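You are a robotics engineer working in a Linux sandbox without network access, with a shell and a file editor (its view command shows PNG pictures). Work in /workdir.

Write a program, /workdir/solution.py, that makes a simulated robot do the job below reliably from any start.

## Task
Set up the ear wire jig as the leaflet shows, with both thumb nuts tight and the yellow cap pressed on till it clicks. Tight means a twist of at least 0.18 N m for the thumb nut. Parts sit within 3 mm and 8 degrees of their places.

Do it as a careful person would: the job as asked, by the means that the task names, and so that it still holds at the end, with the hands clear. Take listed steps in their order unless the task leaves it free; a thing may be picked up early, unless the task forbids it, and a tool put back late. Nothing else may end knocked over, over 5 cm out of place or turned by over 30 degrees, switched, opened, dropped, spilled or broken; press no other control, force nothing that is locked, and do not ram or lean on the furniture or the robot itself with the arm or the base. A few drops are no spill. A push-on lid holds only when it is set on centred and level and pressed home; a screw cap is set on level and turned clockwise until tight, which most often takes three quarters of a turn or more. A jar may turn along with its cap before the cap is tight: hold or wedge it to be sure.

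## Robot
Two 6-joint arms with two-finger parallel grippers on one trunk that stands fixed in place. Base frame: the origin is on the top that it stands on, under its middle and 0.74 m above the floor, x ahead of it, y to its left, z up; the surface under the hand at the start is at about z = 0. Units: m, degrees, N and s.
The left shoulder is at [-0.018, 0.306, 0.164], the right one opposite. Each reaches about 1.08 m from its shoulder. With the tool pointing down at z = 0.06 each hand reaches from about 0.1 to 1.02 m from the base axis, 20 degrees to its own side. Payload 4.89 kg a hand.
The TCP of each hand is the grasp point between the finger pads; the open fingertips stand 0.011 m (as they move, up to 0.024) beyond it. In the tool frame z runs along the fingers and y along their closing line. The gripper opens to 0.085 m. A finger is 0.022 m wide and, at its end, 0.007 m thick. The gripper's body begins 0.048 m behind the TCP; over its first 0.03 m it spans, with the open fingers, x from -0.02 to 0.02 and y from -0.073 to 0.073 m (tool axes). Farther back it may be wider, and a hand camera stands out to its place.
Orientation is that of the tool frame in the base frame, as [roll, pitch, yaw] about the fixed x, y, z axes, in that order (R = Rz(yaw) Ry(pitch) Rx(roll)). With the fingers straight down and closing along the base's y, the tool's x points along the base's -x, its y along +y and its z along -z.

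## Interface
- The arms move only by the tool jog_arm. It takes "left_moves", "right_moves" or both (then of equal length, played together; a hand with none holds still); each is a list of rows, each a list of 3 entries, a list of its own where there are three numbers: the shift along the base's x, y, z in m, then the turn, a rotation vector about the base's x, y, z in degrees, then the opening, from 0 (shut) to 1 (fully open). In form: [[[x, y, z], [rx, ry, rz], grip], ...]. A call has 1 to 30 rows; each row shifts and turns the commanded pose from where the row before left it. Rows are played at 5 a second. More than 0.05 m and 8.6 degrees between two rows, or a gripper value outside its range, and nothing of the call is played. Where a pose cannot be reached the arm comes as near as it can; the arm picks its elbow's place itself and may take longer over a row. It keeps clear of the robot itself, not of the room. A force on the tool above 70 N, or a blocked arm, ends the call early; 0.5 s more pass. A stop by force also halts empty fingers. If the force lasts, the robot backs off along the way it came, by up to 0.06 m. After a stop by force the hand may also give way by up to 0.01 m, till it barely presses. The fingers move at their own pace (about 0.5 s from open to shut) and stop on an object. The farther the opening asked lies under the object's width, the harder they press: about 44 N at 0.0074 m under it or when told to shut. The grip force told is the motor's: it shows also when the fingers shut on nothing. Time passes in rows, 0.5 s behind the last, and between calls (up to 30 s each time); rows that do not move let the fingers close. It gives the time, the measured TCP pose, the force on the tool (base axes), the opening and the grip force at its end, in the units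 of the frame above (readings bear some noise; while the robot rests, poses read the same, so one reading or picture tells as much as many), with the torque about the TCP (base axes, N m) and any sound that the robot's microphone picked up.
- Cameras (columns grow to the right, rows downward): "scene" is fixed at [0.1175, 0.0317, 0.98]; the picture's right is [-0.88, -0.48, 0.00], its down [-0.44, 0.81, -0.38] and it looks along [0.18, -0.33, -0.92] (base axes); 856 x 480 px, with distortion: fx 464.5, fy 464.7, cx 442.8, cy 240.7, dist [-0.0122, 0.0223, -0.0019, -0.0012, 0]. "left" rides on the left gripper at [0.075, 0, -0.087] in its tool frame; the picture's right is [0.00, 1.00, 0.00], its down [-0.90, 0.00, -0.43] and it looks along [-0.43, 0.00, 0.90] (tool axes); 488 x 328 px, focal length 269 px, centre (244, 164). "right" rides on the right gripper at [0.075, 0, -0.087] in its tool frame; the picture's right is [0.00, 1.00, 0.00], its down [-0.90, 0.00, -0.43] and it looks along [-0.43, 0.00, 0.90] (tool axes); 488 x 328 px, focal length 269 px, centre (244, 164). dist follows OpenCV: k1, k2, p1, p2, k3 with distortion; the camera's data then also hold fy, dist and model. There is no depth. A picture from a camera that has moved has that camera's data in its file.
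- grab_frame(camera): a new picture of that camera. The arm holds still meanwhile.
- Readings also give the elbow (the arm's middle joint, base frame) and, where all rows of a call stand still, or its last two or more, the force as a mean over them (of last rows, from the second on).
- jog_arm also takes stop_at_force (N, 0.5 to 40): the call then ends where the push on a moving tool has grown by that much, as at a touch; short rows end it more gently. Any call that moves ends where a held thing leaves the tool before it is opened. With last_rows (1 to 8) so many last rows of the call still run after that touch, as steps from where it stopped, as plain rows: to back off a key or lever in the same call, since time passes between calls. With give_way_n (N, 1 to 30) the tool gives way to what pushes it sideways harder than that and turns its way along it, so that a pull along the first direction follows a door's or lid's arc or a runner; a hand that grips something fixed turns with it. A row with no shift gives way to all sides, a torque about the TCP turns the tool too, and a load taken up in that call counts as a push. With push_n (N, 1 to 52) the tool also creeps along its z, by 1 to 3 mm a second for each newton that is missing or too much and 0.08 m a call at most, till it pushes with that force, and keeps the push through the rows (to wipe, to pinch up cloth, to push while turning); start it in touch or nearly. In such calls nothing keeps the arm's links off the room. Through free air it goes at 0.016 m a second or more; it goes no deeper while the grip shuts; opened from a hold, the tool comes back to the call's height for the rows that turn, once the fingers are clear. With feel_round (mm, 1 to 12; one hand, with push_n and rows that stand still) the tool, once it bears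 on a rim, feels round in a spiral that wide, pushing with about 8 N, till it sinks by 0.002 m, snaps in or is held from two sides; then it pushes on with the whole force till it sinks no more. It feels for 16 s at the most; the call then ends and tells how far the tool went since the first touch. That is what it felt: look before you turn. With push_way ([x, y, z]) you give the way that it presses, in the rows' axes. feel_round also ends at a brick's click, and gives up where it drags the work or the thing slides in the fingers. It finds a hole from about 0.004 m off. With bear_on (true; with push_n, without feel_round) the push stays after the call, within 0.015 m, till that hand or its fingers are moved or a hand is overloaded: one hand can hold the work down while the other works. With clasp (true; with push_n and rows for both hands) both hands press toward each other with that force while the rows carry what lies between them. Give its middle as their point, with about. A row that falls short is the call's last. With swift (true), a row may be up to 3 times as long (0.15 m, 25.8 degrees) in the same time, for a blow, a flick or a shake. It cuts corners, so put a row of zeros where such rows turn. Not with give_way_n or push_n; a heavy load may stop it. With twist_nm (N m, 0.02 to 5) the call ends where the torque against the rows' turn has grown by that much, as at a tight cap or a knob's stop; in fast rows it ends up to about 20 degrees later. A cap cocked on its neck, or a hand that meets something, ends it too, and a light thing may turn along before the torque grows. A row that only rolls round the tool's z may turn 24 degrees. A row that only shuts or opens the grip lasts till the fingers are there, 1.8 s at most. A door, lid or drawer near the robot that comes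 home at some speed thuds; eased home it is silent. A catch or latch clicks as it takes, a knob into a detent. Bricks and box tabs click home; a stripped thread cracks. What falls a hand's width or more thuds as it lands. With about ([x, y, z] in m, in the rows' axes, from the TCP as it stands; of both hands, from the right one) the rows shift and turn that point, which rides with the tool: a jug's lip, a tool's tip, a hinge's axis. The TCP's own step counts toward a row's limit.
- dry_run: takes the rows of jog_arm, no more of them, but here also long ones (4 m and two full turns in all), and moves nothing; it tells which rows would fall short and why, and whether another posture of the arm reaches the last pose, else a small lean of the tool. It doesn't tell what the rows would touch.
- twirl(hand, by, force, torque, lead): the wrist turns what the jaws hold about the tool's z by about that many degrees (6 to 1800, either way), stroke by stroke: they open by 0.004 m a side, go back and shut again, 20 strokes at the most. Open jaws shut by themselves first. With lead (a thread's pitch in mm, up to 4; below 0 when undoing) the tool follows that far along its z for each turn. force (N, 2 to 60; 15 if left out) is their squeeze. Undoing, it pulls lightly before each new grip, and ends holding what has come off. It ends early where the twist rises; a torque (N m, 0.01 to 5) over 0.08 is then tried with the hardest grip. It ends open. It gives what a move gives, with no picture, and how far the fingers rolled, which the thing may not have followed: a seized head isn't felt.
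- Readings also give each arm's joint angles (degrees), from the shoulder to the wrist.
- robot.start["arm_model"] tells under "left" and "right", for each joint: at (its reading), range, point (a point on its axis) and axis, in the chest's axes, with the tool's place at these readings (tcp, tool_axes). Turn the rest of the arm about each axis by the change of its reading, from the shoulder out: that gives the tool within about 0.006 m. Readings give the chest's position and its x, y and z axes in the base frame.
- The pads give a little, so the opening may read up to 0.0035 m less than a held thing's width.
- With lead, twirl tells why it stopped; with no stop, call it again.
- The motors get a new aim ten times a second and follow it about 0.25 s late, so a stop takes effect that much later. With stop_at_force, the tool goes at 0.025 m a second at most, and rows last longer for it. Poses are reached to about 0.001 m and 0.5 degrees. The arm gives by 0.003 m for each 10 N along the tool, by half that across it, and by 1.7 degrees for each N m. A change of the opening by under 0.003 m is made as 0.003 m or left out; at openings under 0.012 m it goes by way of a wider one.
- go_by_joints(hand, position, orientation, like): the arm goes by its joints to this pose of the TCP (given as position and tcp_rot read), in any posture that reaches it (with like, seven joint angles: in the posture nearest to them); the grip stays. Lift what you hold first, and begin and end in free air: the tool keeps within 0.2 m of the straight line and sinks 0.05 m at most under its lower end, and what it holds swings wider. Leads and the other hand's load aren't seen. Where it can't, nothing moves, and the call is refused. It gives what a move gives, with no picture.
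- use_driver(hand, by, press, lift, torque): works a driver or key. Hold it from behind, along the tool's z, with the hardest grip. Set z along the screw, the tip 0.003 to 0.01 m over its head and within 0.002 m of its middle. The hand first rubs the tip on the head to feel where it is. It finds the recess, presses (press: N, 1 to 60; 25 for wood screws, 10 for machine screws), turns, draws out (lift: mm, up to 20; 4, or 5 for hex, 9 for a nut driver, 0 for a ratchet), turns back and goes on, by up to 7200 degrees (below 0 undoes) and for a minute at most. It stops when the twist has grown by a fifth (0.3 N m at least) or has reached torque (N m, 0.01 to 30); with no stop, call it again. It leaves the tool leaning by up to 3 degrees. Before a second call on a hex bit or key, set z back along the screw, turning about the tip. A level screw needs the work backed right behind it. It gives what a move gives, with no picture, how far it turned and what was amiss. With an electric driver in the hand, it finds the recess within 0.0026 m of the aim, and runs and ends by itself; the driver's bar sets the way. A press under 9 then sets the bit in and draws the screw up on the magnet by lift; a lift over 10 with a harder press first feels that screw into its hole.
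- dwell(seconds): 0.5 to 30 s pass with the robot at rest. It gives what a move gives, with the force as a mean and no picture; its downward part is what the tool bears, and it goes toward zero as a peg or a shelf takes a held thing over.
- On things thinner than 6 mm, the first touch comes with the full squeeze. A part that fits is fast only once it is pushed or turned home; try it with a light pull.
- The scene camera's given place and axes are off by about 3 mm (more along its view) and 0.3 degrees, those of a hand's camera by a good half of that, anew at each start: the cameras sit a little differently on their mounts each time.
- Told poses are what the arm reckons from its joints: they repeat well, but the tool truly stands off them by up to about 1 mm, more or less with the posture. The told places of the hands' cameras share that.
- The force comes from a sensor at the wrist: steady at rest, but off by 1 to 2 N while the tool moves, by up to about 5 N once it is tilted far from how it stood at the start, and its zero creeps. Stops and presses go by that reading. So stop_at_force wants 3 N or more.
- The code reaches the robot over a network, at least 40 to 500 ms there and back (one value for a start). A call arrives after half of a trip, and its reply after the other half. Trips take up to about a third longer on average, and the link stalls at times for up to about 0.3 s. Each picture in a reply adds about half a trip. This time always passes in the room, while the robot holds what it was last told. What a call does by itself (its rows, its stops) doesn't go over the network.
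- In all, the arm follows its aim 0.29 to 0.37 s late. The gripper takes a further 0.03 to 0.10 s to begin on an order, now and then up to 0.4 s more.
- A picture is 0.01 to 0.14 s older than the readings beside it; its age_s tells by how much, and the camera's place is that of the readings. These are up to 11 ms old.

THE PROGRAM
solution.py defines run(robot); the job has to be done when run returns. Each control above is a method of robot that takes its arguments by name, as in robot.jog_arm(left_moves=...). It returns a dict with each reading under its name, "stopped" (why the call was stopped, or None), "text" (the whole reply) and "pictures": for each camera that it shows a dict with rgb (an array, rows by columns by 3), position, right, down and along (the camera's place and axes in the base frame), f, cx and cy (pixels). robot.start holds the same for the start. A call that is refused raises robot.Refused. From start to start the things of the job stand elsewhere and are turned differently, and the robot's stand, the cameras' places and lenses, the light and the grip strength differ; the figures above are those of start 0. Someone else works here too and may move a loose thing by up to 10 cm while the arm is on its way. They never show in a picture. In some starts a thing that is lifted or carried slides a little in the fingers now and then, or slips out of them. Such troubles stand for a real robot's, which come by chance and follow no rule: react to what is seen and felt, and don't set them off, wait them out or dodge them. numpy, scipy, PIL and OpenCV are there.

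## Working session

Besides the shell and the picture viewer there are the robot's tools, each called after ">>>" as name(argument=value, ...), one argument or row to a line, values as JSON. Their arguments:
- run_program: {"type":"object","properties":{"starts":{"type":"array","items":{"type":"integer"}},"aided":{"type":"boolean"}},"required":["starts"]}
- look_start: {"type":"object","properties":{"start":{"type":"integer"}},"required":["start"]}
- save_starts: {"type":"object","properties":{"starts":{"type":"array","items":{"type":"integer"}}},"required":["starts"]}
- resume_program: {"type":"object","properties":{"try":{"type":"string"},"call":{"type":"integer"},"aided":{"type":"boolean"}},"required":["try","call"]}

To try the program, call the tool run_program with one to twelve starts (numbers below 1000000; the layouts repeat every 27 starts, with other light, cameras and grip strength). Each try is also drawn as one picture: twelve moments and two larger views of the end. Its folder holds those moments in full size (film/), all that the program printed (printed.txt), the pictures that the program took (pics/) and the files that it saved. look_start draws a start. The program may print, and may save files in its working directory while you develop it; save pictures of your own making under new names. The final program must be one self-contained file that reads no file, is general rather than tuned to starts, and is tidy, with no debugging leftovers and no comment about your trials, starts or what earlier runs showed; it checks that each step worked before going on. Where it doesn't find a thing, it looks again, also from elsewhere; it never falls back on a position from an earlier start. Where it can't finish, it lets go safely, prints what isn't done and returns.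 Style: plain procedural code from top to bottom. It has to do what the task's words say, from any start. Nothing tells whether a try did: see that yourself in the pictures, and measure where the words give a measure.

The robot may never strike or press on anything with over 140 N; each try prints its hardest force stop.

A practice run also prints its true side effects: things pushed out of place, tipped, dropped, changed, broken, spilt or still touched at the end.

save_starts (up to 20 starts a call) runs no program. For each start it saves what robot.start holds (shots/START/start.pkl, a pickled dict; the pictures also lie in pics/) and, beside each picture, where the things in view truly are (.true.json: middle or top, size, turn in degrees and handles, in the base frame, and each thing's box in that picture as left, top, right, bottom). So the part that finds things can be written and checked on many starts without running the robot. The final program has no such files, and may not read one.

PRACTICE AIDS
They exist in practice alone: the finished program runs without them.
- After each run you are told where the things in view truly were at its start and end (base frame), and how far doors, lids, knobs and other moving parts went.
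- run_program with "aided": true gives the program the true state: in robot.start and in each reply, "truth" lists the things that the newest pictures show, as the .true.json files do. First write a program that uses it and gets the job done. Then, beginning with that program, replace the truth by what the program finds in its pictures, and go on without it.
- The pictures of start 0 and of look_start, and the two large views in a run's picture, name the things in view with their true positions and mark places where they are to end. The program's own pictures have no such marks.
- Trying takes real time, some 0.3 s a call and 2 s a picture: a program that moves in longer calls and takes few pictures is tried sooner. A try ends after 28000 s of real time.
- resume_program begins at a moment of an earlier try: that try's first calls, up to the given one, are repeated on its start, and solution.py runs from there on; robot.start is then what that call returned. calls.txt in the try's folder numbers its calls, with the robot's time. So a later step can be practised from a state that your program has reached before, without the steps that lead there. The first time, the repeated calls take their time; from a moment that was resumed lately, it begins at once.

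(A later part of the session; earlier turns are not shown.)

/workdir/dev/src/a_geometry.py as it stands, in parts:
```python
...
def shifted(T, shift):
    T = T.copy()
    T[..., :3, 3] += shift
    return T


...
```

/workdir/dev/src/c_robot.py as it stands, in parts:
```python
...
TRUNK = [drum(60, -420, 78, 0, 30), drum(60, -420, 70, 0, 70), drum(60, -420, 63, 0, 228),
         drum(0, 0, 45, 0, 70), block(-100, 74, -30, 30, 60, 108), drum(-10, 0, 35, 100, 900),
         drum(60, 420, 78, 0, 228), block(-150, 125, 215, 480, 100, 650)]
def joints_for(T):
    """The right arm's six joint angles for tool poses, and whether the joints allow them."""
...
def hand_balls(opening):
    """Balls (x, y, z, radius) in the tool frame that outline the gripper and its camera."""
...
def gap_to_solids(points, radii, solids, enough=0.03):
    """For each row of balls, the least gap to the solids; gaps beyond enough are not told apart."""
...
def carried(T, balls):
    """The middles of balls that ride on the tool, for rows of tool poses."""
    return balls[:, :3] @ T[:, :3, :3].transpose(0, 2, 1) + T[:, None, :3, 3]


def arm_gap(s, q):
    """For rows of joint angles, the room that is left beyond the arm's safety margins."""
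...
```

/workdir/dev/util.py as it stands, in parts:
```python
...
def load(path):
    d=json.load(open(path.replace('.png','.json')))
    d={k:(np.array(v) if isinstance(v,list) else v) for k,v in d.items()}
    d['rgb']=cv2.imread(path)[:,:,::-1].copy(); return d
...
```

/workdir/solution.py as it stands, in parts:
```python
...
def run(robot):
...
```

```bash
cd /workdir; cat > dev/dry.py <<'E'
import glob,pickle,re
for f in sorted(glob.glob('/workdir/dev/src/[a-c]*.py')): exec(open(f).read())
out=pickle.load(open('/workdir/runs/009_start4/dry.pkl','rb'))
s=dict(room=[],leaflet=[],fixtures=[])
print(out[0][2][:300])
L=[]
for A,B,t,pole in out:
    m=re.search(r'short: rows? (\d+)',t); k=int(m.group(1))-4 if m else 27
    Ts=np.array([shifted(A,(B[:3,3]-A[:3,3])*i/26) for i in range(28)]);q,ok=joints_for(Ts);g=arm_gap(s,q)
    hb=hand_balls(0.085);h=gap_to_solids(carried(Ts,hb),hb[:,3],TRUNK)
    bad=~ok|(g<0)|(h<0.002);mine=int(np.argmax(bad)) if bad.any() else 27
    why=re.search(r'\(row \d+: ([^;]*)',t)
    L.append(k-mine)
    if k-mine<0 or pole and k>0: print(pole,k,mine,ok[k],(g[k]*1000).round(),(h[k]*1000).round(),A[2,3],why and why.group(1)[-30:])
print(L)
E
python3 dev/dry.py
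```

```text
Traceback (most recent call last):
  File "/workdir/dev/dry.py", line 3, in <module>
    out=pickle.load(open('/workdir/runs/009_start4/dry.pkl','rb'))
                    ~~~~^^^^^^^^^^^^^^^^^^^^^^^^^^^^^^^^^^^^^^^^^
FileNotFoundError: [Errno 2] No such file or directory: '/workdir/runs/009_start4/dry.pkl'
```

```bash
cd /workdir && ls -la . dev dev/src runs
```

```text
.:
total 48
drwxr-xr-x  7 agent agent  4096 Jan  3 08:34 .
drwxr-xr-x 22 root  root   4096 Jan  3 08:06 ..
drwxr-xr-x  3 agent agent  4096 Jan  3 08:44 dev
drwxr-xr-x  2 agent agent  4096 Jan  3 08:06 pics
drwxr-xr-x  9 agent agent  4096 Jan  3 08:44 runs
drwxr-xr-x 42 agent agent  4096 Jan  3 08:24 shots
-rw-r--r--  1 agent agent 16341 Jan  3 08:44 solution.py
drwxr-xr-x  3 agent agent  4096 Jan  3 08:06 start0

dev:
total 5384
drwxr-xr-x 3 agent agent    4096 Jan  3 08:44 .
drwxr-xr-x 7 agent agent    4096 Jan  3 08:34 ..
-rw-r--r-- 1 agent agent    1145 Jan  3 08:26 base.py
-rw-r--r-- 1 agent agent     288 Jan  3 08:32 cal19.npy
-rw-r--r-- 1 agent agent     786 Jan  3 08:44 dry.py
-rw-r--r-- 1 agent agent    2820 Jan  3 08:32 edge.py
-rw-r--r-- 1 agent agent 1318393 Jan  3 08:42 m1.png
-rw-r--r-- 1 agent agent 4135359 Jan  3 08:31 m2.png
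-rw-r--r-- 1 agent agent    1151 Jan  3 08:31 meas1.py
-rw-r--r-- 1 agent agent    1278 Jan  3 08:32 meas2.py
-rw-r--r-- 1 agent agent    2621 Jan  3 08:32 meas3.py
-rw-r--r-- 1 agent agent    2256 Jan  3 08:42 meas4.py
-rw-r--r-- 1 agent agent     739 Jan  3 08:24 mont.py
drwxr-xr-x 2 agent agent    4096 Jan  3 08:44 src
-rw-r--r-- 1 agent agent     622 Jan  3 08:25 tab.py
-rw-r--r-- 1 agent agent    2606 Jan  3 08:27 util.py

dev/src:
total 24
drwxr-xr-x 2 agent agent 4096 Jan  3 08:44 .
drwxr-xr-x 3 agent agent 4096 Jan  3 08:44 ..
-rw-r--r-- 1 agent agent 3696 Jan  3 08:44 a_geometry.py
-rw-r--r-- 1 agent agent 3524 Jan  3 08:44 b_drawings.py
-rw-r--r-- 1 agent agent 7796 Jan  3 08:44 c_robot.py

runs:
total 36
drwxr-xr-x 9 agent agent 4096 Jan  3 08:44 .
drwxr-xr-x 7 agent agent 4096 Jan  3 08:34 ..
drwxr-xr-x 3 agent agent 4096 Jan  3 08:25 003_start2
drwxr-xr-x 4 agent agent 4096 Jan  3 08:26 004_start0
drwxr-xr-x 4 agent agent 4096 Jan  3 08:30 005_start19
drwxr-xr-x 4 agent agent 4096 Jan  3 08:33 006_start0
drwxr-xr-x 4 agent agent 4096 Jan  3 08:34 007_start19
drwxr-xr-x 4 agent agent 4096 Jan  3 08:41 008_start19
drwxr-xr-x 4 agent agent 4096 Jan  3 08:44 009_start4
```

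```bash
cd /workdir && cat dev/src/a_geometry.py dev/src/b_drawings.py dev/src/c_robot.py
```

```text
"""Sets up the ear wire jig with the right arm and its hand camera.

The program finds the jig's plate, surveys the bench, and then takes the leaflet's steps in their
order: find the part, plan a grasp that suits both its present place and its seat, carry it over,
feel it home, fasten it, and look whether it sits.  Poses are 4 x 4 matrices in the base frame.
Lengths are in metres, except in the drawings made with block() and drum(), which are in mm.
"""
import itertools

import cv2
import numpy as np
from scipy.optimize import least_squares
from scipy.sparse.csgraph import dijkstra
from scipy.spatial.transform import Rotation

# ---------------------------------------------------------------- poses and solids

MM = 0.001
UP = np.array([0.0, 0.0, 1.0])
inverse = np.linalg.inv


def length(v):
    return np.sqrt(np.einsum("...i,...i", v, v))


def unit(v):
    return v / np.maximum(length(v), 1e-12)[..., None]


def angle_between(a, b):
    return np.degrees(np.arccos(np.clip((unit(a) * unit(b)).sum(-1), -1, 1)))


def pose(x=0.0, y=0.0, z=0.0, roll=0.0, pitch=0.0, yaw=0.0):
    T = np.eye(4)
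    T[:3, :3] = Rotation.from_euler("xyz", [roll, pitch, yaw], degrees=True).as_matrix()
    T[:3, 3] = x, y, z
    return T


def shifted(T, shift):
    T = T.copy()
    T[..., :3, 3] += shift
    return T


def nudge(step):
    """The pose made of a shift and a rotation vector."""
    T = np.eye(4)
    T[:3, :3] = cv2.Rodrigues(np.asarray(step[3:], float))[0]
    T[:3, 3] = step[:3]
    return T


def apply(T, points):
    return np.asarray(points, float) @ T[:3, :3].T + T[:3, 3]


def turn_between(a, b):
    """The rotation vector, in degrees about the base axes, from pose a to pose b."""
    return Rotation.from_matrix(b[:3, :3] @ a[:3, :3].T).as_rotvec(degrees=True)


def block(x0, x1, y0, y1, z0, z1):
    """A solid is (pose of its middle, half sizes, whether it is round about its z)."""
    low, high = np.array([x0, y0, z0]) * MM, np.array([x1, y1, z1]) * MM
    return pose(*(low + high) / 2), (high - low) / 2, False


def drum(x, y, radius, z0, z1):
    return block(x - radius, x + radius, y - radius, y + radius, z0, z1)[:2] + (True,)


def placed(T, solids):
    return [(T @ middle, half, is_round) for middle, half, is_round in solids]


def distance(solid, points):
    """Signed distance from points to a solid."""
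    T, half, is_round = solid
    x, y, z = np.moveaxis(np.abs((points - T[:3, 3]) @ T[:3, :3]), -1, 0)
    over = np.array([np.hypot(x, y) - half[0], z - half[2]] if is_round
                    else [x - half[0], y - half[1], z - half[2]])
    return np.sqrt((np.maximum(over, 0) ** 2).sum(0)) + np.minimum(over.max(0), 0)


def first_hit(solids, eye, rays):
    """How many ray lengths from the eye each ray meets one of the solids (inf for none)."""
    nearest = np.full(rays.shape[:-1], np.inf)
    for T, half, is_round in solids:
        start = (eye - T[:3, 3]) @ T[:3, :3]
        way = np.moveaxis(rays @ T[:3, :3], -1, 0) + 1e-12
        enter, leave = 0.0, np.inf
        for i in (2,) if is_round else (0, 1, 2):
            middle, spread = -start[i] / way[i], half[i] / np.abs(way[i])
            enter, leave = np.maximum(enter, middle - spread), np.minimum(leave, middle + spread)
        if is_round:
            square = way[0] ** 2 + way[1] ** 2
            middle = -(start[0] * way[0] + start[1] * way[1]) / square
            spread = np.sqrt(np.maximum(middle ** 2 - (start[:2] @ start[:2] - half[0] ** 2) / square, 0))
            enter, leave = np.maximum(enter, middle - spread), np.minimum(leave, middle + spread)
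        nearest = np.where((enter < leave) & (enter < nearest), enter, nearest)
    return nearest


# ---------------------------------------------------------------- drawings

# The jig's frame lies on the bench under the plate's middle: x to the far side, y to the left.
PLATE_TOP = 0.020
PLATE = block(-69, 69, -110, 110, 0, 20)
RACK = block(-59, 58, -312.5, -177.5, 0, 20)
HOLES = {row + str(i + 1): (x, 34 - 34 * i) for row, x in (("A", 8), ("B", -26)) for i in range(4)}
POSTS = [drum(21, 82, 3, 20, 43), drum(-47, 82, 3, 20, 43), drum(47, 34, 5, 20, 40),
         drum(56.8, -45, 3, 20, 27), drum(37.2, -45, 3, 20, 27)]
LUGS = [block(-21, 3, -132, 132, 0, 2.5), drum(-9, 122, 5, 0, 6), drum(-9, -122, 5, 0, 6),
        block(-81, 80, -257, -233, 0, 2.5), drum(-70, -245, 5, 0, 6), drum(70, -245, 5, 0, 6)]
BENCH = block(-390, 420, -410, 1400, -100, 0)
WALLS = [block(-2000, 2000, -900, -425, -800, 2000), block(450, 900, -900, 2000, -800, 2000),
         block(-2000, -208, -500, -197, 253, 291), block(-2000, -225, -500, -405, 253, 2000)]

# The leaflet's frame lies in the middle of its foot, x up its face and z out of it.
LEAFLET_LEAN = 61.5
LEAFLET = block(0, 300, -211, 211, -8, 0)

# Each part stands on z = 0 of its own frame.  Its first solid has the part's colour.  Bores are
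# (x, y, radius, z, side that they open to); holds are (x, y, z, width, height) of where to grip.
PIN = drum(0, 0, 3.9, 0, 13.5)
KINDS = {
    "wire guide": dict(
        colour="blue", round=False, solids=[block(-50, 50, -12, 12, 0, 12)],
        bores=[(x, 0, 3.6, z, side) for x in (-34, 34) for z, side in ((12, 1), (0, -1))],
        holds=[(x, 0, 6, 24, 12) for x in (0, -18, 18, -36, 36)]),
    "thumb nut": dict(
        colour="gold", round=True, solids=[drum(0, 0, 12.6, 4, 15), drum(0, 0, 7, 0, 4)],
        bores=[(0, 0, 3.3, 15, 1), (0, 0, 3.3, 0, -1)], holds=[(0, 0, 9.5, 25.5, 11)]),
    "bending lever": dict(
        colour="red", round=False,
        solids=[block(104.5, 164, -7.5, 7.5, 0, 15.5), block(10, 104.5, -6, 6, 0, 12),
                drum(0, 0, 12, 0, 12), drum(45, 0, 3, 12, 26)],
        bores=[(0, 0, 5.4, 12, 1), (0, 0, 5.4, 0, -1)],
        holds=[(x, 0, 6, 12, 12) for x in (57, 42, 72, 88, 28)] + [(130, 0, 8, 16, 16)]),
    "pivot cap": dict(
        colour="gold", round=True, solids=[drum(0, 0, 10.8, 0, 13.2)],
        bores=[(0, 0, 5, 0, -1)], holds=[(0, 0, 6.6, 22, 13)]),
    "nylon roller": dict(
        colour="white", round=True, solids=[drum(0, 0, 9.9, 0, 14)],
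        bores=[(0, 0, 3.4, 14, 1), (0, 0, 3.4, 0, -1)], holds=[(0, 0, 7, 20, 14)]),
    "small former": dict(
        colour="red", round=True, solids=[drum(0, 0, 10.8, 13.5, 33.3), PIN],
        bores=[], holds=[(0, 0, 24, 22, 20)]),
    "large former": dict(
        colour="gold", round=True, solids=[drum(0, 0, 16.7, 13.5, 33.5), PIN],
        bores=[], holds=[(0, 0, 24, 34, 20)]),
    "stop peg": dict(
        colour="black", round=True, solids=[drum(0, 0, 6.4, 13.5, 32.8), PIN],
        bores=[], holds=[(0, 0, 24, 13, 20)]),
}

# What the leaflet shows, in its order: each part and its seat in the jig's frame.
STEPS = [
    ("wire guide", pose(-0.013, 0.082, 0.020)),
    ("thumb nut", pose(0.021, 0.082, 0.032)),
    ("thumb nut", pose(-0.047, 0.082, 0.032)),
    ("bending lever", pose(0.047, 0.034, 0.020, yaw=-90)),
    ("pivot cap", pose(0.047, 0.034, 0.032)),
    ("nylon roller", pose(0.047, -0.011, 0.032)),
] + [(kind, pose(*np.array(HOLES[hole]) * MM, 0.006)) for kind, hole in (
    ("small former", "A2"), ("large former", "B3"),
    ("stop peg", "B1"), ("stop peg", "A4"), ("stop peg", "B4"))]


# ---------------------------------------------------------------- the robot's shape

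SHOULDER = np.array([0.06, -0.42, 0.164])
UPPER_ARM, FOREARM, SIDESTEP, WRIST, HAND = 0.425, 0.392, 0.134, 0.1, 0.242
JOINTS_LOW = np.radians([-165, -90, 10, -60, 22, -168])
JOINTS_HIGH = np.radians([165, 107, 161, 265, 158, 168])
JOINT_WEIGHTS = np.array([0.45, 0.35, 0.35, 0.2, 0.2, 0.08])
DOWN = pose(pitch=180)
FULLY_OPEN = 0.085
CAMERA_AT = np.array([0.075, 0, -0.087])
TRUNK = [drum(60, -420, 78, 0, 30), drum(60, -420, 70, 0, 70), drum(60, -420, 63, 0, 228),
         drum(0, 0, 45, 0, 70), block(-100, 74, -30, 30, 60, 108), drum(-10, 0, 35, 100, 900),
         drum(60, 420, 78, 0, 228), block(-150, 125, 215, 480, 100, 650)]


def joints_for(T):
    """The right arm's six joint angles for tool poses, and whether the joints allow them."""
    x, z = T[..., :3, 0], T[..., :3, 2]
    wrist = T[..., :3, 3] - HAND * z - SHOULDER
    radius = np.maximum(length(wrist[..., :2]), SIDESTEP)
    pan = np.arctan2(wrist[..., 1], wrist[..., 0]) - np.arcsin(SIDESTEP / radius)
    ahead = np.stack([np.cos(pan), np.sin(pan), 0 * pan], -1)
    side = np.cross(UP, ahead)
    link = unit(np.cross(z, side))
    out, high = ((wrist - WRIST * link) * ahead).sum(-1), (wrist - WRIST * link)[..., 2]
    bend = (out ** 2 + high ** 2 - UPPER_ARM ** 2 - FOREARM ** 2) / (2 * UPPER_ARM * FOREARM)
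    elbow = np.arccos(np.clip(bend, -1, 1))
    lift = np.arctan2(out, high) - np.arctan2(FOREARM * np.sin(elbow), UPPER_ARM + FOREARM * np.cos(elbow))
    q = np.stack([pan, lift, elbow, lift + elbow + np.arctan2(link[..., 2], (link * ahead).sum(-1)),
                  np.radians(angle_between(z, side)),
                  np.arctan2((x * np.cross(link, z)).sum(-1), -(x * link).sum(-1))], -1)
    return q, (radius > 0.17) & ((q > JOINTS_LOW) & (q < JOINTS_HIGH)).all(-1)


def arm_at(q):
    """The tool poses and the links, as (one end, other end, radius), at rows of joint angles."""
    pan, lift, elbow, bend, lean, roll = np.moveaxis(q, -1, 0)[..., None]
    ahead = np.concatenate([np.cos(pan), np.sin(pan), 0 * pan], -1)
    side = np.cross(UP, ahead)
    upper, fore, link = (np.sin(a) * ahead + np.cos(a) * UP
                         for a in (lift, lift + elbow, lift + elbow - bend + np.pi / 2))
    z = np.sin(lean) * np.cross(side, link) + np.cos(lean) * side
    x = np.sin(roll) * np.cross(link, z) - np.cos(roll) * link
    knee = SHOULDER + UPPER_ARM * upper
    first = knee + FOREARM * fore
    second = first + SIDESTEP * side
    third = second + WRIST * link
    T = np.tile(np.eye(4), q.shape[:-1] + (1, 1))
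    T[..., :3, :] = np.stack([x, np.cross(z, x), z, third + HAND * z], -1)
    return T, [(SHOULDER, SHOULDER + 0.158 * side, 0.06),
               (SHOULDER + 0.138 * side, knee + 0.138 * side, 0.05),
               (knee + 0.02 * side, knee + 0.15 * side, 0.06),
               (knee, first, 0.042),
               (first - 0.018 * side, second, 0.044),
               (second - 0.018 * link, third, 0.043),
               (third - 0.02 * z, third + 0.1 * z, 0.042)]


def fingertip(opening):
    """How far the fingertips stand beyond the TCP."""
    return np.sqrt(0.0575 ** 2 - (opening / 2 - 0.0057) ** 2) - 0.033


def hand_balls(opening):
    """Balls (x, y, z, radius) in the tool frame that outline the gripper and its camera."""
    pad, tip = opening / 2 / MM, fingertip(opening) / MM
    half = [(x, pad + y, tip - back, 0) for x in (-11, -5.5, 0, 5.5, 11) for y in (0, 7.5)
            for back in (0, 5, 10, 16, 23, 30, 37)] + [(x, pad + 3.7, tip, 0) for x in (-11, 0, 11)]
    for share in np.linspace(0, 1, 7):
        half += [(x * (7 + 6 * share), pad + 12 + 19 * share, tip - 6 - 40 * share, 0) for x in (-1, 0, 1)]
    for share in np.linspace(0, 1, 4):
        half += [(0, pad + 25 + share * (31 - 0.75 * pad), tip - 51 - 43 * share, 10)]
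        half += [(x, pad + 7 + share * (6 - pad), (tip - 45) * (1 - share) - 77 * share, 8) for x in (-12, 12)]
    half += [(0, 10, -65, 17), (0, 27, -86, 18), (-41, 6, -97, 17), (-41, 6, -111, 17)]
    half += [(27 * np.cos(a), 27 * np.sin(a), -115, 13) for a in np.radians([18, 54, 90, 126, 162])]
    middle = [(83, 0, -101, 21), (55, 0, -118, 10)]
    return np.vstack([half, np.array(half) * [1, -1, 1, 1], middle]) * MM


def part_balls(kind, T):
    """Points on a part's outline, as balls without size."""
    points = []
    for middle, half, is_round in placed(T, KINDS[kind]["solids"]):
        if is_round:
            rim = [(np.cos(a), np.sin(a)) for a in np.radians(range(0, 360, 30))]
        else:
            rim = [(x, y) for x in np.linspace(-1, 1, 12) for y in (-1, 0, 1)]
        points += list(apply(middle, [(x, y, z) * half for x, y in rim for z in (-1, 1)]))
    return np.c_[points, np.zeros(len(points))]


def gap_to_solids(points, radii, solids, enough=0.03):
    """For each row of balls, the least gap to the solids; gaps beyond enough are not told apart."""
    gap = np.full(len(points), enough)
    centres = points.mean(1)
    spans = (length(points - centres[:, None]) + radii).max(1)
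    for solid in solids:
        rows = np.flatnonzero(distance(solid, centres) - spans < enough)
        top = solid[0][2, 3] + np.abs(solid[0][2, :3]) @ solid[1]
        low = np.flatnonzero((points[rows, :, 2] - radii < top + enough).any(0))
        if len(low):
            gap[rows] = np.minimum(gap[rows], (distance(solid, points[rows][:, low]) - radii[low]).min(1))
    return gap


def carried(T, balls):
    """The middles of balls that ride on the tool, for rows of tool poses."""
    return balls[:, :3] @ T[:, :3, :3].transpose(0, 2, 1) + T[:, None, :3, 3]


def arm_gap(s, q):
    """For rows of joint angles, the room that is left beyond the arm's safety margins."""
    T, links = arm_at(q)
    hand = hand_balls(FULLY_OPEN)
    hand = hand[(hand[:, 3] > 0.009) | (hand[:, 2] > 0.01)]
    shares = np.linspace(0, 1, 9)[:, None]
    points = np.concatenate([a[:, None] + shares * (b - a)[:, None] for a, b, _ in links], 1)
    radii = np.repeat([radius for _, _, radius in links], len(shares))
    room = gap_to_solids(points, radii, s["room"] + s["leaflet"] + s["fixtures"][:2]) - 0.012
    bench = (points[..., 2] - radii).min(1) - 0.05
    outer = 4 * len(shares)
    points = np.concatenate([points[:, outer:], carried(T, hand)], 1)
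    radii = np.r_[radii[outer:], hand[:, 3]]
    gaps = [room, bench, gap_to_solids(points[:, :-len(hand)], radii[:-len(hand)], TRUNK) - 0.015]
    for a, b, radius in links[:2]:
        offsets, span = points - a[:, None], (b - a)[:, None]
        along = np.clip((offsets * span).sum(-1) / (span * span).sum(-1), 0, 1)
        gaps.append((length(offsets - along[..., None] * span) - radii).min(1) - radius - 0.015)
    return np.min(gaps, axis=0)


def obstacles(s, but=()):
    """All solids that the hand has to keep clear of, leaving out the things in but."""
    solids = TRUNK + s["room"] + s["leaflet"] + s["fixtures"]
    for thing in s["loose"] + s["seated"]:
        if not any(thing is other for other in but):
            solids = solids + thing["solids"]
    return solids


def load_balls(s):
    """The outline of the hand as it is now, with what it holds."""
    if not s["held"]:
        return hand_balls(s["opening"])
    return np.vstack([hand_balls(s["held"]["width"]), part_balls(s["held"]["kind"], s["held"]["pose"])])


def clearance(s, T, balls, solids):
    """For rows of tool poses, the gap between the balls and the solids; -1 where the arm can't be."""
    q, allowed = joints_for(T)
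    gap = np.full(len(T), -1.0)
    if allowed.any():
        allowed[allowed] = arm_gap(s, q[allowed]) > 0
    if allowed.any():
        gap[allowed] = gap_to_solids(carried(T[allowed], balls), balls[:, 3], solids)
    return gap
```

```bash
cd /workdir && cat dev/util.py dev/edge.py dev/dry.py dev/base.py; tail -60 solution.py
```

```text
import numpy as np, cv2, json, pickle, glob, os
def load(path):
    d=json.load(open(path.replace('.png','.json')))
    d={k:(np.array(v) if isinstance(v,list) else v) for k,v in d.items()}
    d['rgb']=cv2.imread(path)[:,:,::-1].copy(); return d
def proj(c,P):
    P=np.asarray(P,float); Q=(P-c['position'])@np.array([c['right'],c['down'],c['along']]).T
    z=np.maximum(Q[...,2],1e-3); x=Q[...,0]/z; y=Q[...,1]/z
    if 'dist' in c:
        k1,k2,p1,p2,k3=c['dist']; r=np.minimum(x*x+y*y,2); s=1+k1*r+k2*r*r+k3*r**3
        x,y=x*s+2*p1*x*y+p2*(r+2*x*x), y*s+p1*(r+2*y*y)+2*p2*x*y
    return np.stack([c['f']*x+c['cx'],c.get('fy',c['f'])*y+c['cy']],-1)
def ray(c,uv):
    uv=np.asarray(uv,float)
    K=np.array([[c['f'],0,c['cx']],[0,c.get('fy',c['f']),c['cy']],[0,0,1]])
    n=cv2.undistortPoints(uv.reshape(-1,1,2),K,np.array(c.get('dist',[0]*5),float)).reshape(uv.shape)
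    return n[...,:1]*c['right']+n[...,1:]*c['down']+c['along']
def back(c,uv,z=0):
    d=ray(c,uv); return c['position']+d*((z-c['position'][2])/d[...,2:])
def tri(obs):
    A=np.zeros((3,3));b=np.zeros(3)
    for c,uv in obs:
        d=ray(c,uv);d/=np.linalg.norm(d);M=np.eye(3)-np.outer(d,d);A+=M;b+=M@c['position']
    return np.linalg.solve(A,b)
def ortho(c,x0,x1,y0,y1,res,z=0):
    X,Y=np.meshgrid(np.arange(x1,x0,-res),np.arange(y1,y0,-res),indexing='ij')
    uv=proj(c,np.stack([X,Y,0*X+z],-1)).astype(np.float32)
    return cv2.remap(c['rgb'],uv[...,0],uv[...,1],cv2.INTER_CUBIC)
def save(name,im): cv2.imwrite(name,np.ascontiguousarray(im[:,:,::-1]) if im.ndim==3 else im)
def grid(ims,cols):
    h=max(i.shape[0] for i in ims);w=max(i.shape[1] for i in ims)
    M=np.zeros(((len(ims)+cols-1)//cols*h,cols*w,3),np.uint8)
    for k,i in enumerate(ims): M[k//cols*h:k//cols*h+i.shape[0],k%cols*w:k%cols*w+i.shape[1]]=i if i.ndim==3 else i[...,None]
    return M
def truth(s):
    seen={}
    for c in ['scene','left','right']:
        for t in json.load(open(f'/workdir/shots/{s}/pics/000_{c}.true.json'))['things']: seen[(t['name'],tuple(t['centre']))]=t
    return list(seen.values())
OFFY=[0,-.05,-.3,0,-.3,0,0,0,-.1,-.3,-.2,-.2,0,-.15,0,-.1,0,-.2,-.3,-.05,0,-.2,-.35,-.05,0,-.2,0]
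def off(s): return np.array([-.05 if s%27==15 else 0,OFFY[s%27],0])
def wire(im,c,lo,hi,col=(255,0,255)):
    import itertools
    C=np.array(list(itertools.product(*zip(lo,hi))))
    for i in range(8):
        for j in range(i):
            if bin(i^j).count('1')==1:
                P=np.linspace(C[i],C[j],40);P=P[(P-c['position'])@c['along']>0.1]
                if len(P): cv2.polylines(im,[proj(c,P).astype(np.int32)],False,col,1)
from util import *
from scipy.optimize import least_squares
from scipy.spatial.transform import Rotation as Rot
def corr(c,m):
    A=np.array([c['right'],c['down'],c['along']]).T
    B=A@Rot.from_rotvec(m[3:]).as_matrix()
    return dict(c,position=c['position']+A@m[:3],right=B[:,0],down=B[:,1],along=B[:,2])
def circle(x,y,z,r,n=16):
    a=np.arange(n)*2*np.pi/n
    return np.c_[x+r*np.cos(a),y+r*np.sin(a),z+0*a],np.c_[-np.sin(a),np.cos(a),0*a]
def line(a,b,n):
    a=np.array(a,float);b=np.array(b,float)
    return a+(b-a)*((np.arange(n)+.5)/n)[:,None],np.tile((b-a)/np.linalg.norm(b-a),(n,1))
def cat(l): return np.vstack([a for a,b in l]),np.vstack([b for a,b in l])
def hits(c,P,T,reach):
    if 'img' not in c: c['img']=cv2.GaussianBlur(c['rgb'].astype(np.float32),(0,0),0.6)
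    uv=proj(c,P);t=proj(c,P+1e-4*T)-uv;t/=np.linalg.norm(t,axis=1)[:,None]+1e-12;n=np.c_[t[:,1],-t[:,0]]
    s=np.arange(-reach-1,reach+1.01,0.5)
    q=(uv[:,None]+s[None,:,None]*n[:,None]-0.5).astype(np.float32)
    pr=cv2.remap(c['img'],q[...,0],q[...,1],cv2.INTER_CUBIC)
    g=np.linalg.norm(pr[:,2:]-pr[:,:-2],axis=2)
    pk=(g[:,1:-1]>g[:,:-2])&(g[:,1:-1]>=g[:,2:])
    sc=g[:,1:-1]*pk*np.exp(-0.5*(s[2:-2]/reach*1.3)**2)
    k=sc.argmax(1);i=np.arange(len(k));a,b,d=g[i,k],g[i,k+1],g[i,k+2]
    o=s[2:-2][k]+0.25*(a-d)/np.minimum(a-2*b+d,-1e-6)
    fing=(uv[:,1]>200)&(np.abs(uv[:,0]-244)>85)
    ok=(sc[i,k]>5)&(uv[:,0]>reach+2)&(uv[:,0]<486-reach)&(uv[:,1]>reach+2)&(uv[:,1]<326-reach)&~fing
    return uv+np.where(ok,o,0)[:,None]*n,n,ok
def draw(c,P,box=None,k=3):
    uv=proj(c,P)
    if box is None: box=np.r_[np.maximum(uv.min(0)-8,0),np.minimum(uv.max(0)+8,[488,328])].astype(int)
    im=cv2.resize(c['rgb'][box[1]:box[3],box[0]:box[2]],None,fx=k,fy=k,interpolation=cv2.INTER_CUBIC)
    for p in (uv-box[:2])*k: cv2.circle(im,(int(p[0]),int(p[1])),1,(0,255,0),-1)
    return im[::-1,::-1]
def cyl(eye,x,y,z0,z1,r,n=24,bottom=True,top=True):
    e=np.array(eye[:2])-[x,y];d=np.linalg.norm(e);a0=np.arctan2(e[1],e[0]);h=np.arccos(min(1,r/d))
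    l=[]
    def arc(z,a): return np.c_[x+r*np.cos(a),y+r*np.sin(a),z+0*a],np.c_[-np.sin(a),np.cos(a),0*a]
    for z,vis,use in ((z1,eye[2]>z1,top),(z0,eye[2]<z0,bottom)):
        if use: l.append(circle(x,y,z,r,n) if vis else arc(z,a0+np.linspace(-h,h,n)))
    for a in (a0-h,a0+h): l.append(line([x+r*np.cos(a),y+r*np.sin(a),z0],[x+r*np.cos(a),y+r*np.sin(a),z1],n//3))
    return cat(l)
def fitm(cs,model,x,reaches=(5,4,3,2,2,1.5)):
    x=np.array(x,float)
    for reach in reaches:
        H=[hits(c,*model(x,c['position']),reach) for c in cs]
        res=lambda x: np.concatenate([((proj(c,model(x,c['position'])[0])-h[0])*h[1]).sum(1)[h[2]] for c,h in zip(cs,H)])
        x=least_squares(res,x,loss='soft_l1',f_scale=0.3,x_scale=1e-3).x
    return x,np.median(np.abs(res(x)))
import glob,pickle,re
for f in sorted(glob.glob('/workdir/dev/src/[a-c]*.py')): exec(open(f).read())
out=pickle.load(open('/workdir/runs/009_start4/dry.pkl','rb'))
s=dict(room=[],leaflet=[],fixtures=[])
print(out[0][2][:300])
L=[]
for A,B,t,pole in out:
    m=re.search(r'short: rows? (\d+)',t); k=int(m.group(1))-4 if m else 27
    Ts=np.array([shifted(A,(B[:3,3]-A[:3,3])*i/26) for i in range(28)]);q,ok=joints_for(Ts);g=arm_gap(s,q)
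    hb=hand_balls(0.085);h=gap_to_solids(carried(Ts,hb),hb[:,3],TRUNK)
    bad=~ok|(g<0)|(h<0.002);mine=int(np.argmax(bad)) if bad.any() else 27
    why=re.search(r'\(row \d+: ([^;]*)',t)
    L.append(k-mine)
    if k-mine<0 or pole and k>0: print(pole,k,mine,ok[k],(g[k]*1000).round(),(h[k]*1000).round(),A[2,3],why and why.group(1)[-30:])
print(L)
import numpy as np, cv2, pickle
from scipy.spatial.transform import Rotation as Rot
DOWN=np.diag([-1.,1.,-1.])
S={}
def Rz(a): return Rot.from_euler('z',a,degrees=True).as_matrix()
def Ry(a): return Rot.from_euler('y',a,degrees=True).as_matrix()
def Rx(a): return Rot.from_euler('x',a,degrees=True).as_matrix()
def pose(h):
    r=S['r']; return np.array(r[h+'_position']),Rot.from_euler('xyz',r[h+'_tcp_rot'],degrees=True).as_matrix()
def move(robot,h,p,R=None,g=None,step=0.045,**kw):
    p0,R0=pose(h)
    if R is None: R=R0
    if g is None: g=S.get('g'+h,1.0)
    S['g'+h]=g
    d=np.array(p)-p0; rv=Rot.from_matrix(R@R0.T).as_rotvec(degrees=True)
    n=int(max(1,np.ceil(np.linalg.norm(d)/step),np.ceil(np.linalg.norm(rv)/8)))
    rows=[[list(d/n),list(rv/n),g]]*n
    while rows:
        r=robot.jog_arm(**{h+'_moves':rows[:30]},**kw); rows=rows[30:]
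        S['r']=r
        if r['stopped']: print('STOP',r['stopped']);break
    p1,R1=pose(h)
    print('move',h,np.round(p,4),'err',np.round((p1-p)*1000,1),np.round(Rot.from_matrix(R1@R.T).as_rotvec(degrees=True),1),'F',r[h+'_force'],'t',r['clock'],'q',r[h+'_joint angles'])
    return r
    gaps = [room, bench, gap_to_solids(points[:, :-len(hand)], radii[:-len(hand)], TRUNK) - 0.015]
    for a, b, radius in links[:2]:
        offsets, span = points - a[:, None], (b - a)[:, None]
        along = np.clip((offsets * span).sum(-1) / (span * span).sum(-1), 0, 1)
        gaps.append((length(offsets - along[..., None] * span) - radii).min(1) - radius - 0.015)
    return np.min(gaps, axis=0)


def obstacles(s, but=()):
    """All solids that the hand has to keep clear of, leaving out the things in but."""
    solids = TRUNK + s["room"] + s["leaflet"] + s["fixtures"]
    for thing in s["loose"] + s["seated"]:
        if not any(thing is other for other in but):
            solids = solids + thing["solids"]
    return solids


def load_balls(s):
    """The outline of the hand as it is now, with what it holds."""
    if not s["held"]:
        return hand_balls(s["opening"])
    return np.vstack([hand_balls(s["held"]["width"]), part_balls(s["held"]["kind"], s["held"]["pose"])])


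def clearance(s, T, balls, solids):
    """For rows of tool poses, the gap between the balls and the solids; -1 where the arm can't be."""
    q, allowed = joints_for(T)
    gap = np.full(len(T), -1.0)
    if allowed.any():
        allowed[allowed] = arm_gap(s, q[allowed]) > 0
    if allowed.any():
        gap[allowed] = gap_to_solids(carried(T[allowed], balls), balls[:, 3], solids)
    return gap


def run(robot):
    import pickle
    r=robot.start
    def rows(a,b,n): return [[((b[:3,3]-a[:3,3])/n).tolist(),(turn_between(a,b)/n).tolist(),1.0]]*n
    P=lambda r,h:pose(*r[h+'_position'],*r[h+'_tcp_rot'])
    robot.jog_arm(left_moves=rows(P(r,'left'),pose(0.42,0.5,0.4)@DOWN,16))
    H=pose(0.4,-0.35,0.2)@DOWN
    robot.jog_arm(right_moves=rows(P(r,'right'),H,16))
    rng=np.random.default_rng(0);out=[]
    s=dict(room=[],leaflet=[],fixtures=[])
    while len(out)<130:
        pole=len(out)>=100
        az=rng.uniform(-60,75);z=rng.choice([0.03,0.03,0.08,0.2]);d=np.array([np.cos(np.radians(az)),np.sin(np.radians(az)),0])
        t=rng.uniform(0,360)
        R=pose(yaw=t)@pose(pitch=rng.choice([0,15,30,45]))@pose(yaw=rng.uniform(0,360))@DOWN
        c=np.array([0,0,z]) if pole else np.array([0.06,-0.42,z])
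        A=shifted(R,c+(0.25 if pole else 0.36)*d);B=shifted(R,c+(0.01 if pole else 0.08)*d)
        q,ok=joints_for(A[None]);qh=joints_for(H[None])[0]
        if not ok[0] or abs(q[0,5])>2.3: continue
        Q=np.linspace(qh[0],q[0],5)[1:]
        if arm_gap(s,Q).min()<0.005: continue
        Ts=[H]+list(arm_at(Q)[0])
        rr=sum([rows(a,b,1) for a,b in zip(Ts,Ts[1:])],[])+rows(A,B,26)
        out.append((A,B,robot.dry_run(right_moves=rr)['text'],pole))
    pickle.dump(out,open('dry.pkl','wb'))
```

```bash
cd /workdir && sed -i 's/return T, \[(SHOULDER, SHOULDER + 0.158 \* side, 0.06),/return T, [(SHOULDER + 0 * side, SHOULDER + 0.158 * side, 0.06),/' solution.py dev/src/c_robot.py && cat > /tmp/fake.py <<'E'
import pickle,sys
sys.path.insert(0,'/workdir')
import os; os.chdir('/tmp')
import solution
class R:
    start=pickle.load(open('/workdir/shots/4/start.pkl','rb'))
    def jog_arm(self,**k): return {}
    def dry_run(self,**k): assert len(k['right_moves'])<=30; return {'text':''}
solution.run(R())
print('ok')
E
python /tmp/fake.py; rm -rf /workdir/__pycache__; python -c "
import pickle
d=pickle.load(open('/workdir/shots/4/start.pkl','rb'))
print({k:(v if k not in('pictures','arm_model') else '..') for k,v in d.items()})
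print({k:(v if k!='rgb' else v.shape) for k,v in d['pictures']['right'].items()})
print({k:(v if k!='rgb' else v.shape) for k,v in d['pictures']['scene'].items()})
"; python -m json.tool shots/4/pics/000_scene.true.json | head -80
```

```text
ok
{'stopped': None, 'text': 'clock: 0.0\nleft_position: [0.3839, -0.0573, 0.3176]\nleft_tcp_rot: [-180.0, 0.0, -180.0]\nleft_force: [0.0, 0.0, 0.0]\nleft_moment: [0.0, 0.0, 0.0]\nleft_opening: 0.0853\nleft_grasp_force: 0.1\nleft_joint angles: [42.4, 9.5, 0.0, 84.0, 93.4, 90.0, 42.4]\nleft_elbow: [0.1072, 0.368, 0.5828]\nright_position: [0.3505, -0.8884, 0.2567]\nright_tcp_rot: [180.0, 0.0, -180.0]\nright_force: [0.0, 0.0, 0.0]\nright_moment: [0.0, 0.0, 0.0]\nright_opening: 0.0853\nright_grasp_force: 0.1\nright_joint angles: [-72.2, 7.1, 0.0, 95.8, 102.9, 90.0, -72.2]\nright_elbow: [0.083, -0.4679, 0.586]\nchest position: [-0.0001, -0.0001, 0.1639]\nchest axes: [[1.0, 0.0, 0.0], [0.0, 1.0, 0.0], [0.0, 0.0, 1.0]]', 'clock': 0.0, 'left_position': [0.3839, -0.0573, 0.3176], 'left_tcp_rot': [-180.0, 0.0, -180.0], 'left_force': [0.0, 0.0, 0.0], 'left_moment': [0.0, 0.0, 0.0], 'left_opening': 0.0853, 'left_grasp_force': 0.1, 'left_joint angles': [42.4, 9.5, 0.0, 84.0, 93.4, 90.0, 42.4], 'left_elbow': [0.1072, 0.368, 0.5828], 'right_position': [0.3505, -0.8884, 0.2567], 'right_tcp_rot': [180.0, 0.0, -180.0], 'right_force': [0.0, 0.0, 0.0], 'right_moment': [0.0, 0.0, 0.0], 'right_opening': 0.0853, 'right_grasp_force': 0.1, 'right_joint angles': [-72.2, 7.1, 0.0, 95.8, 102.9, 90.0, -72.2], 'right_elbow': [0.083, -0.4679, 0.586], 'chest position': [-0.0001, -0.0001, 0.1639], 'chest axes': [[1.0, 0.0, 0.0], [0.0, 1.0, 0.0], [0.0, 0.0, 1.0]], 'pictures': '..', 'arm_model': '..'}
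{'position': array([ 0.2753, -0.887 ,  0.3432]), 'right': array([ 0.0016,  1.    , -0.0011]), 'down': array([ 0.9027, -0.001 ,  0.4301]), 'along': array([ 0.4301, -0.0016, -0.9027]), 'f': 268.9, 'cx': 244.0, 'cy': 164.0, 'age_s': 0.05, 'rgb': (328, 488, 3)}
{'position': array([-0.0855, -0.5464,  1.4491]), 'right': array([ 0.1685, -0.9857,  0.    ]), 'down': array([-0.9665, -0.1652, -0.1964]), 'along': array([ 0.1936,  0.0331, -0.9805]), 'f': 647.1, 'cx': 442.8, 'cy': 240.7, 'fy': 647.4, 'dist': array([-0.0122,  0.0223, -0.0019, -0.0012,  0.    ]), 'model': 'radial', 'age_s': 0.044, 'rgb': (480, 856, 3)}
{
    "time_s": 0.0,
    "things": [
        {
            "name": "large former",
            "centre": [
                0.097,
                -0.696,
                0.017
            ],
            "size": [
                0.034,
                0.034,
                0.034
            ],
            "yaw": -119.0,
            "tilt": 0,
            "foot_top_z": [
                0.0,
                0.034
            ],
            "box": [
                517,
                289,
                533,
                306
            ]
        },
        {
            "name": "small former",
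            "centre": [
                0.463,
                -0.469,
                0.017
            ],
            "size": [
                0.022,
                0.022,
                0.034
            ],
            "yaw": -93.0,
            "tilt": 0,
            "foot_top_z": [
                0.0,
                0.034
            ],
            "box": [
                445,
                121,
                454,
                132
            ]
        },
        {
            "name": "stop peg",
            "centre": [
                0.367,
                -0.719,
                0.006
            ],
            "size": [
                0.013,
                0.013,
                0.034
            ],
            "yaw": 0.0,
            "tilt": 90,
            "foot_top_z": [
                -0.001,
                0.014
            ],
            "box": [
                543,
                182,
                558,
                188
            ]
        },
        {
            "name": "stop peg",
```

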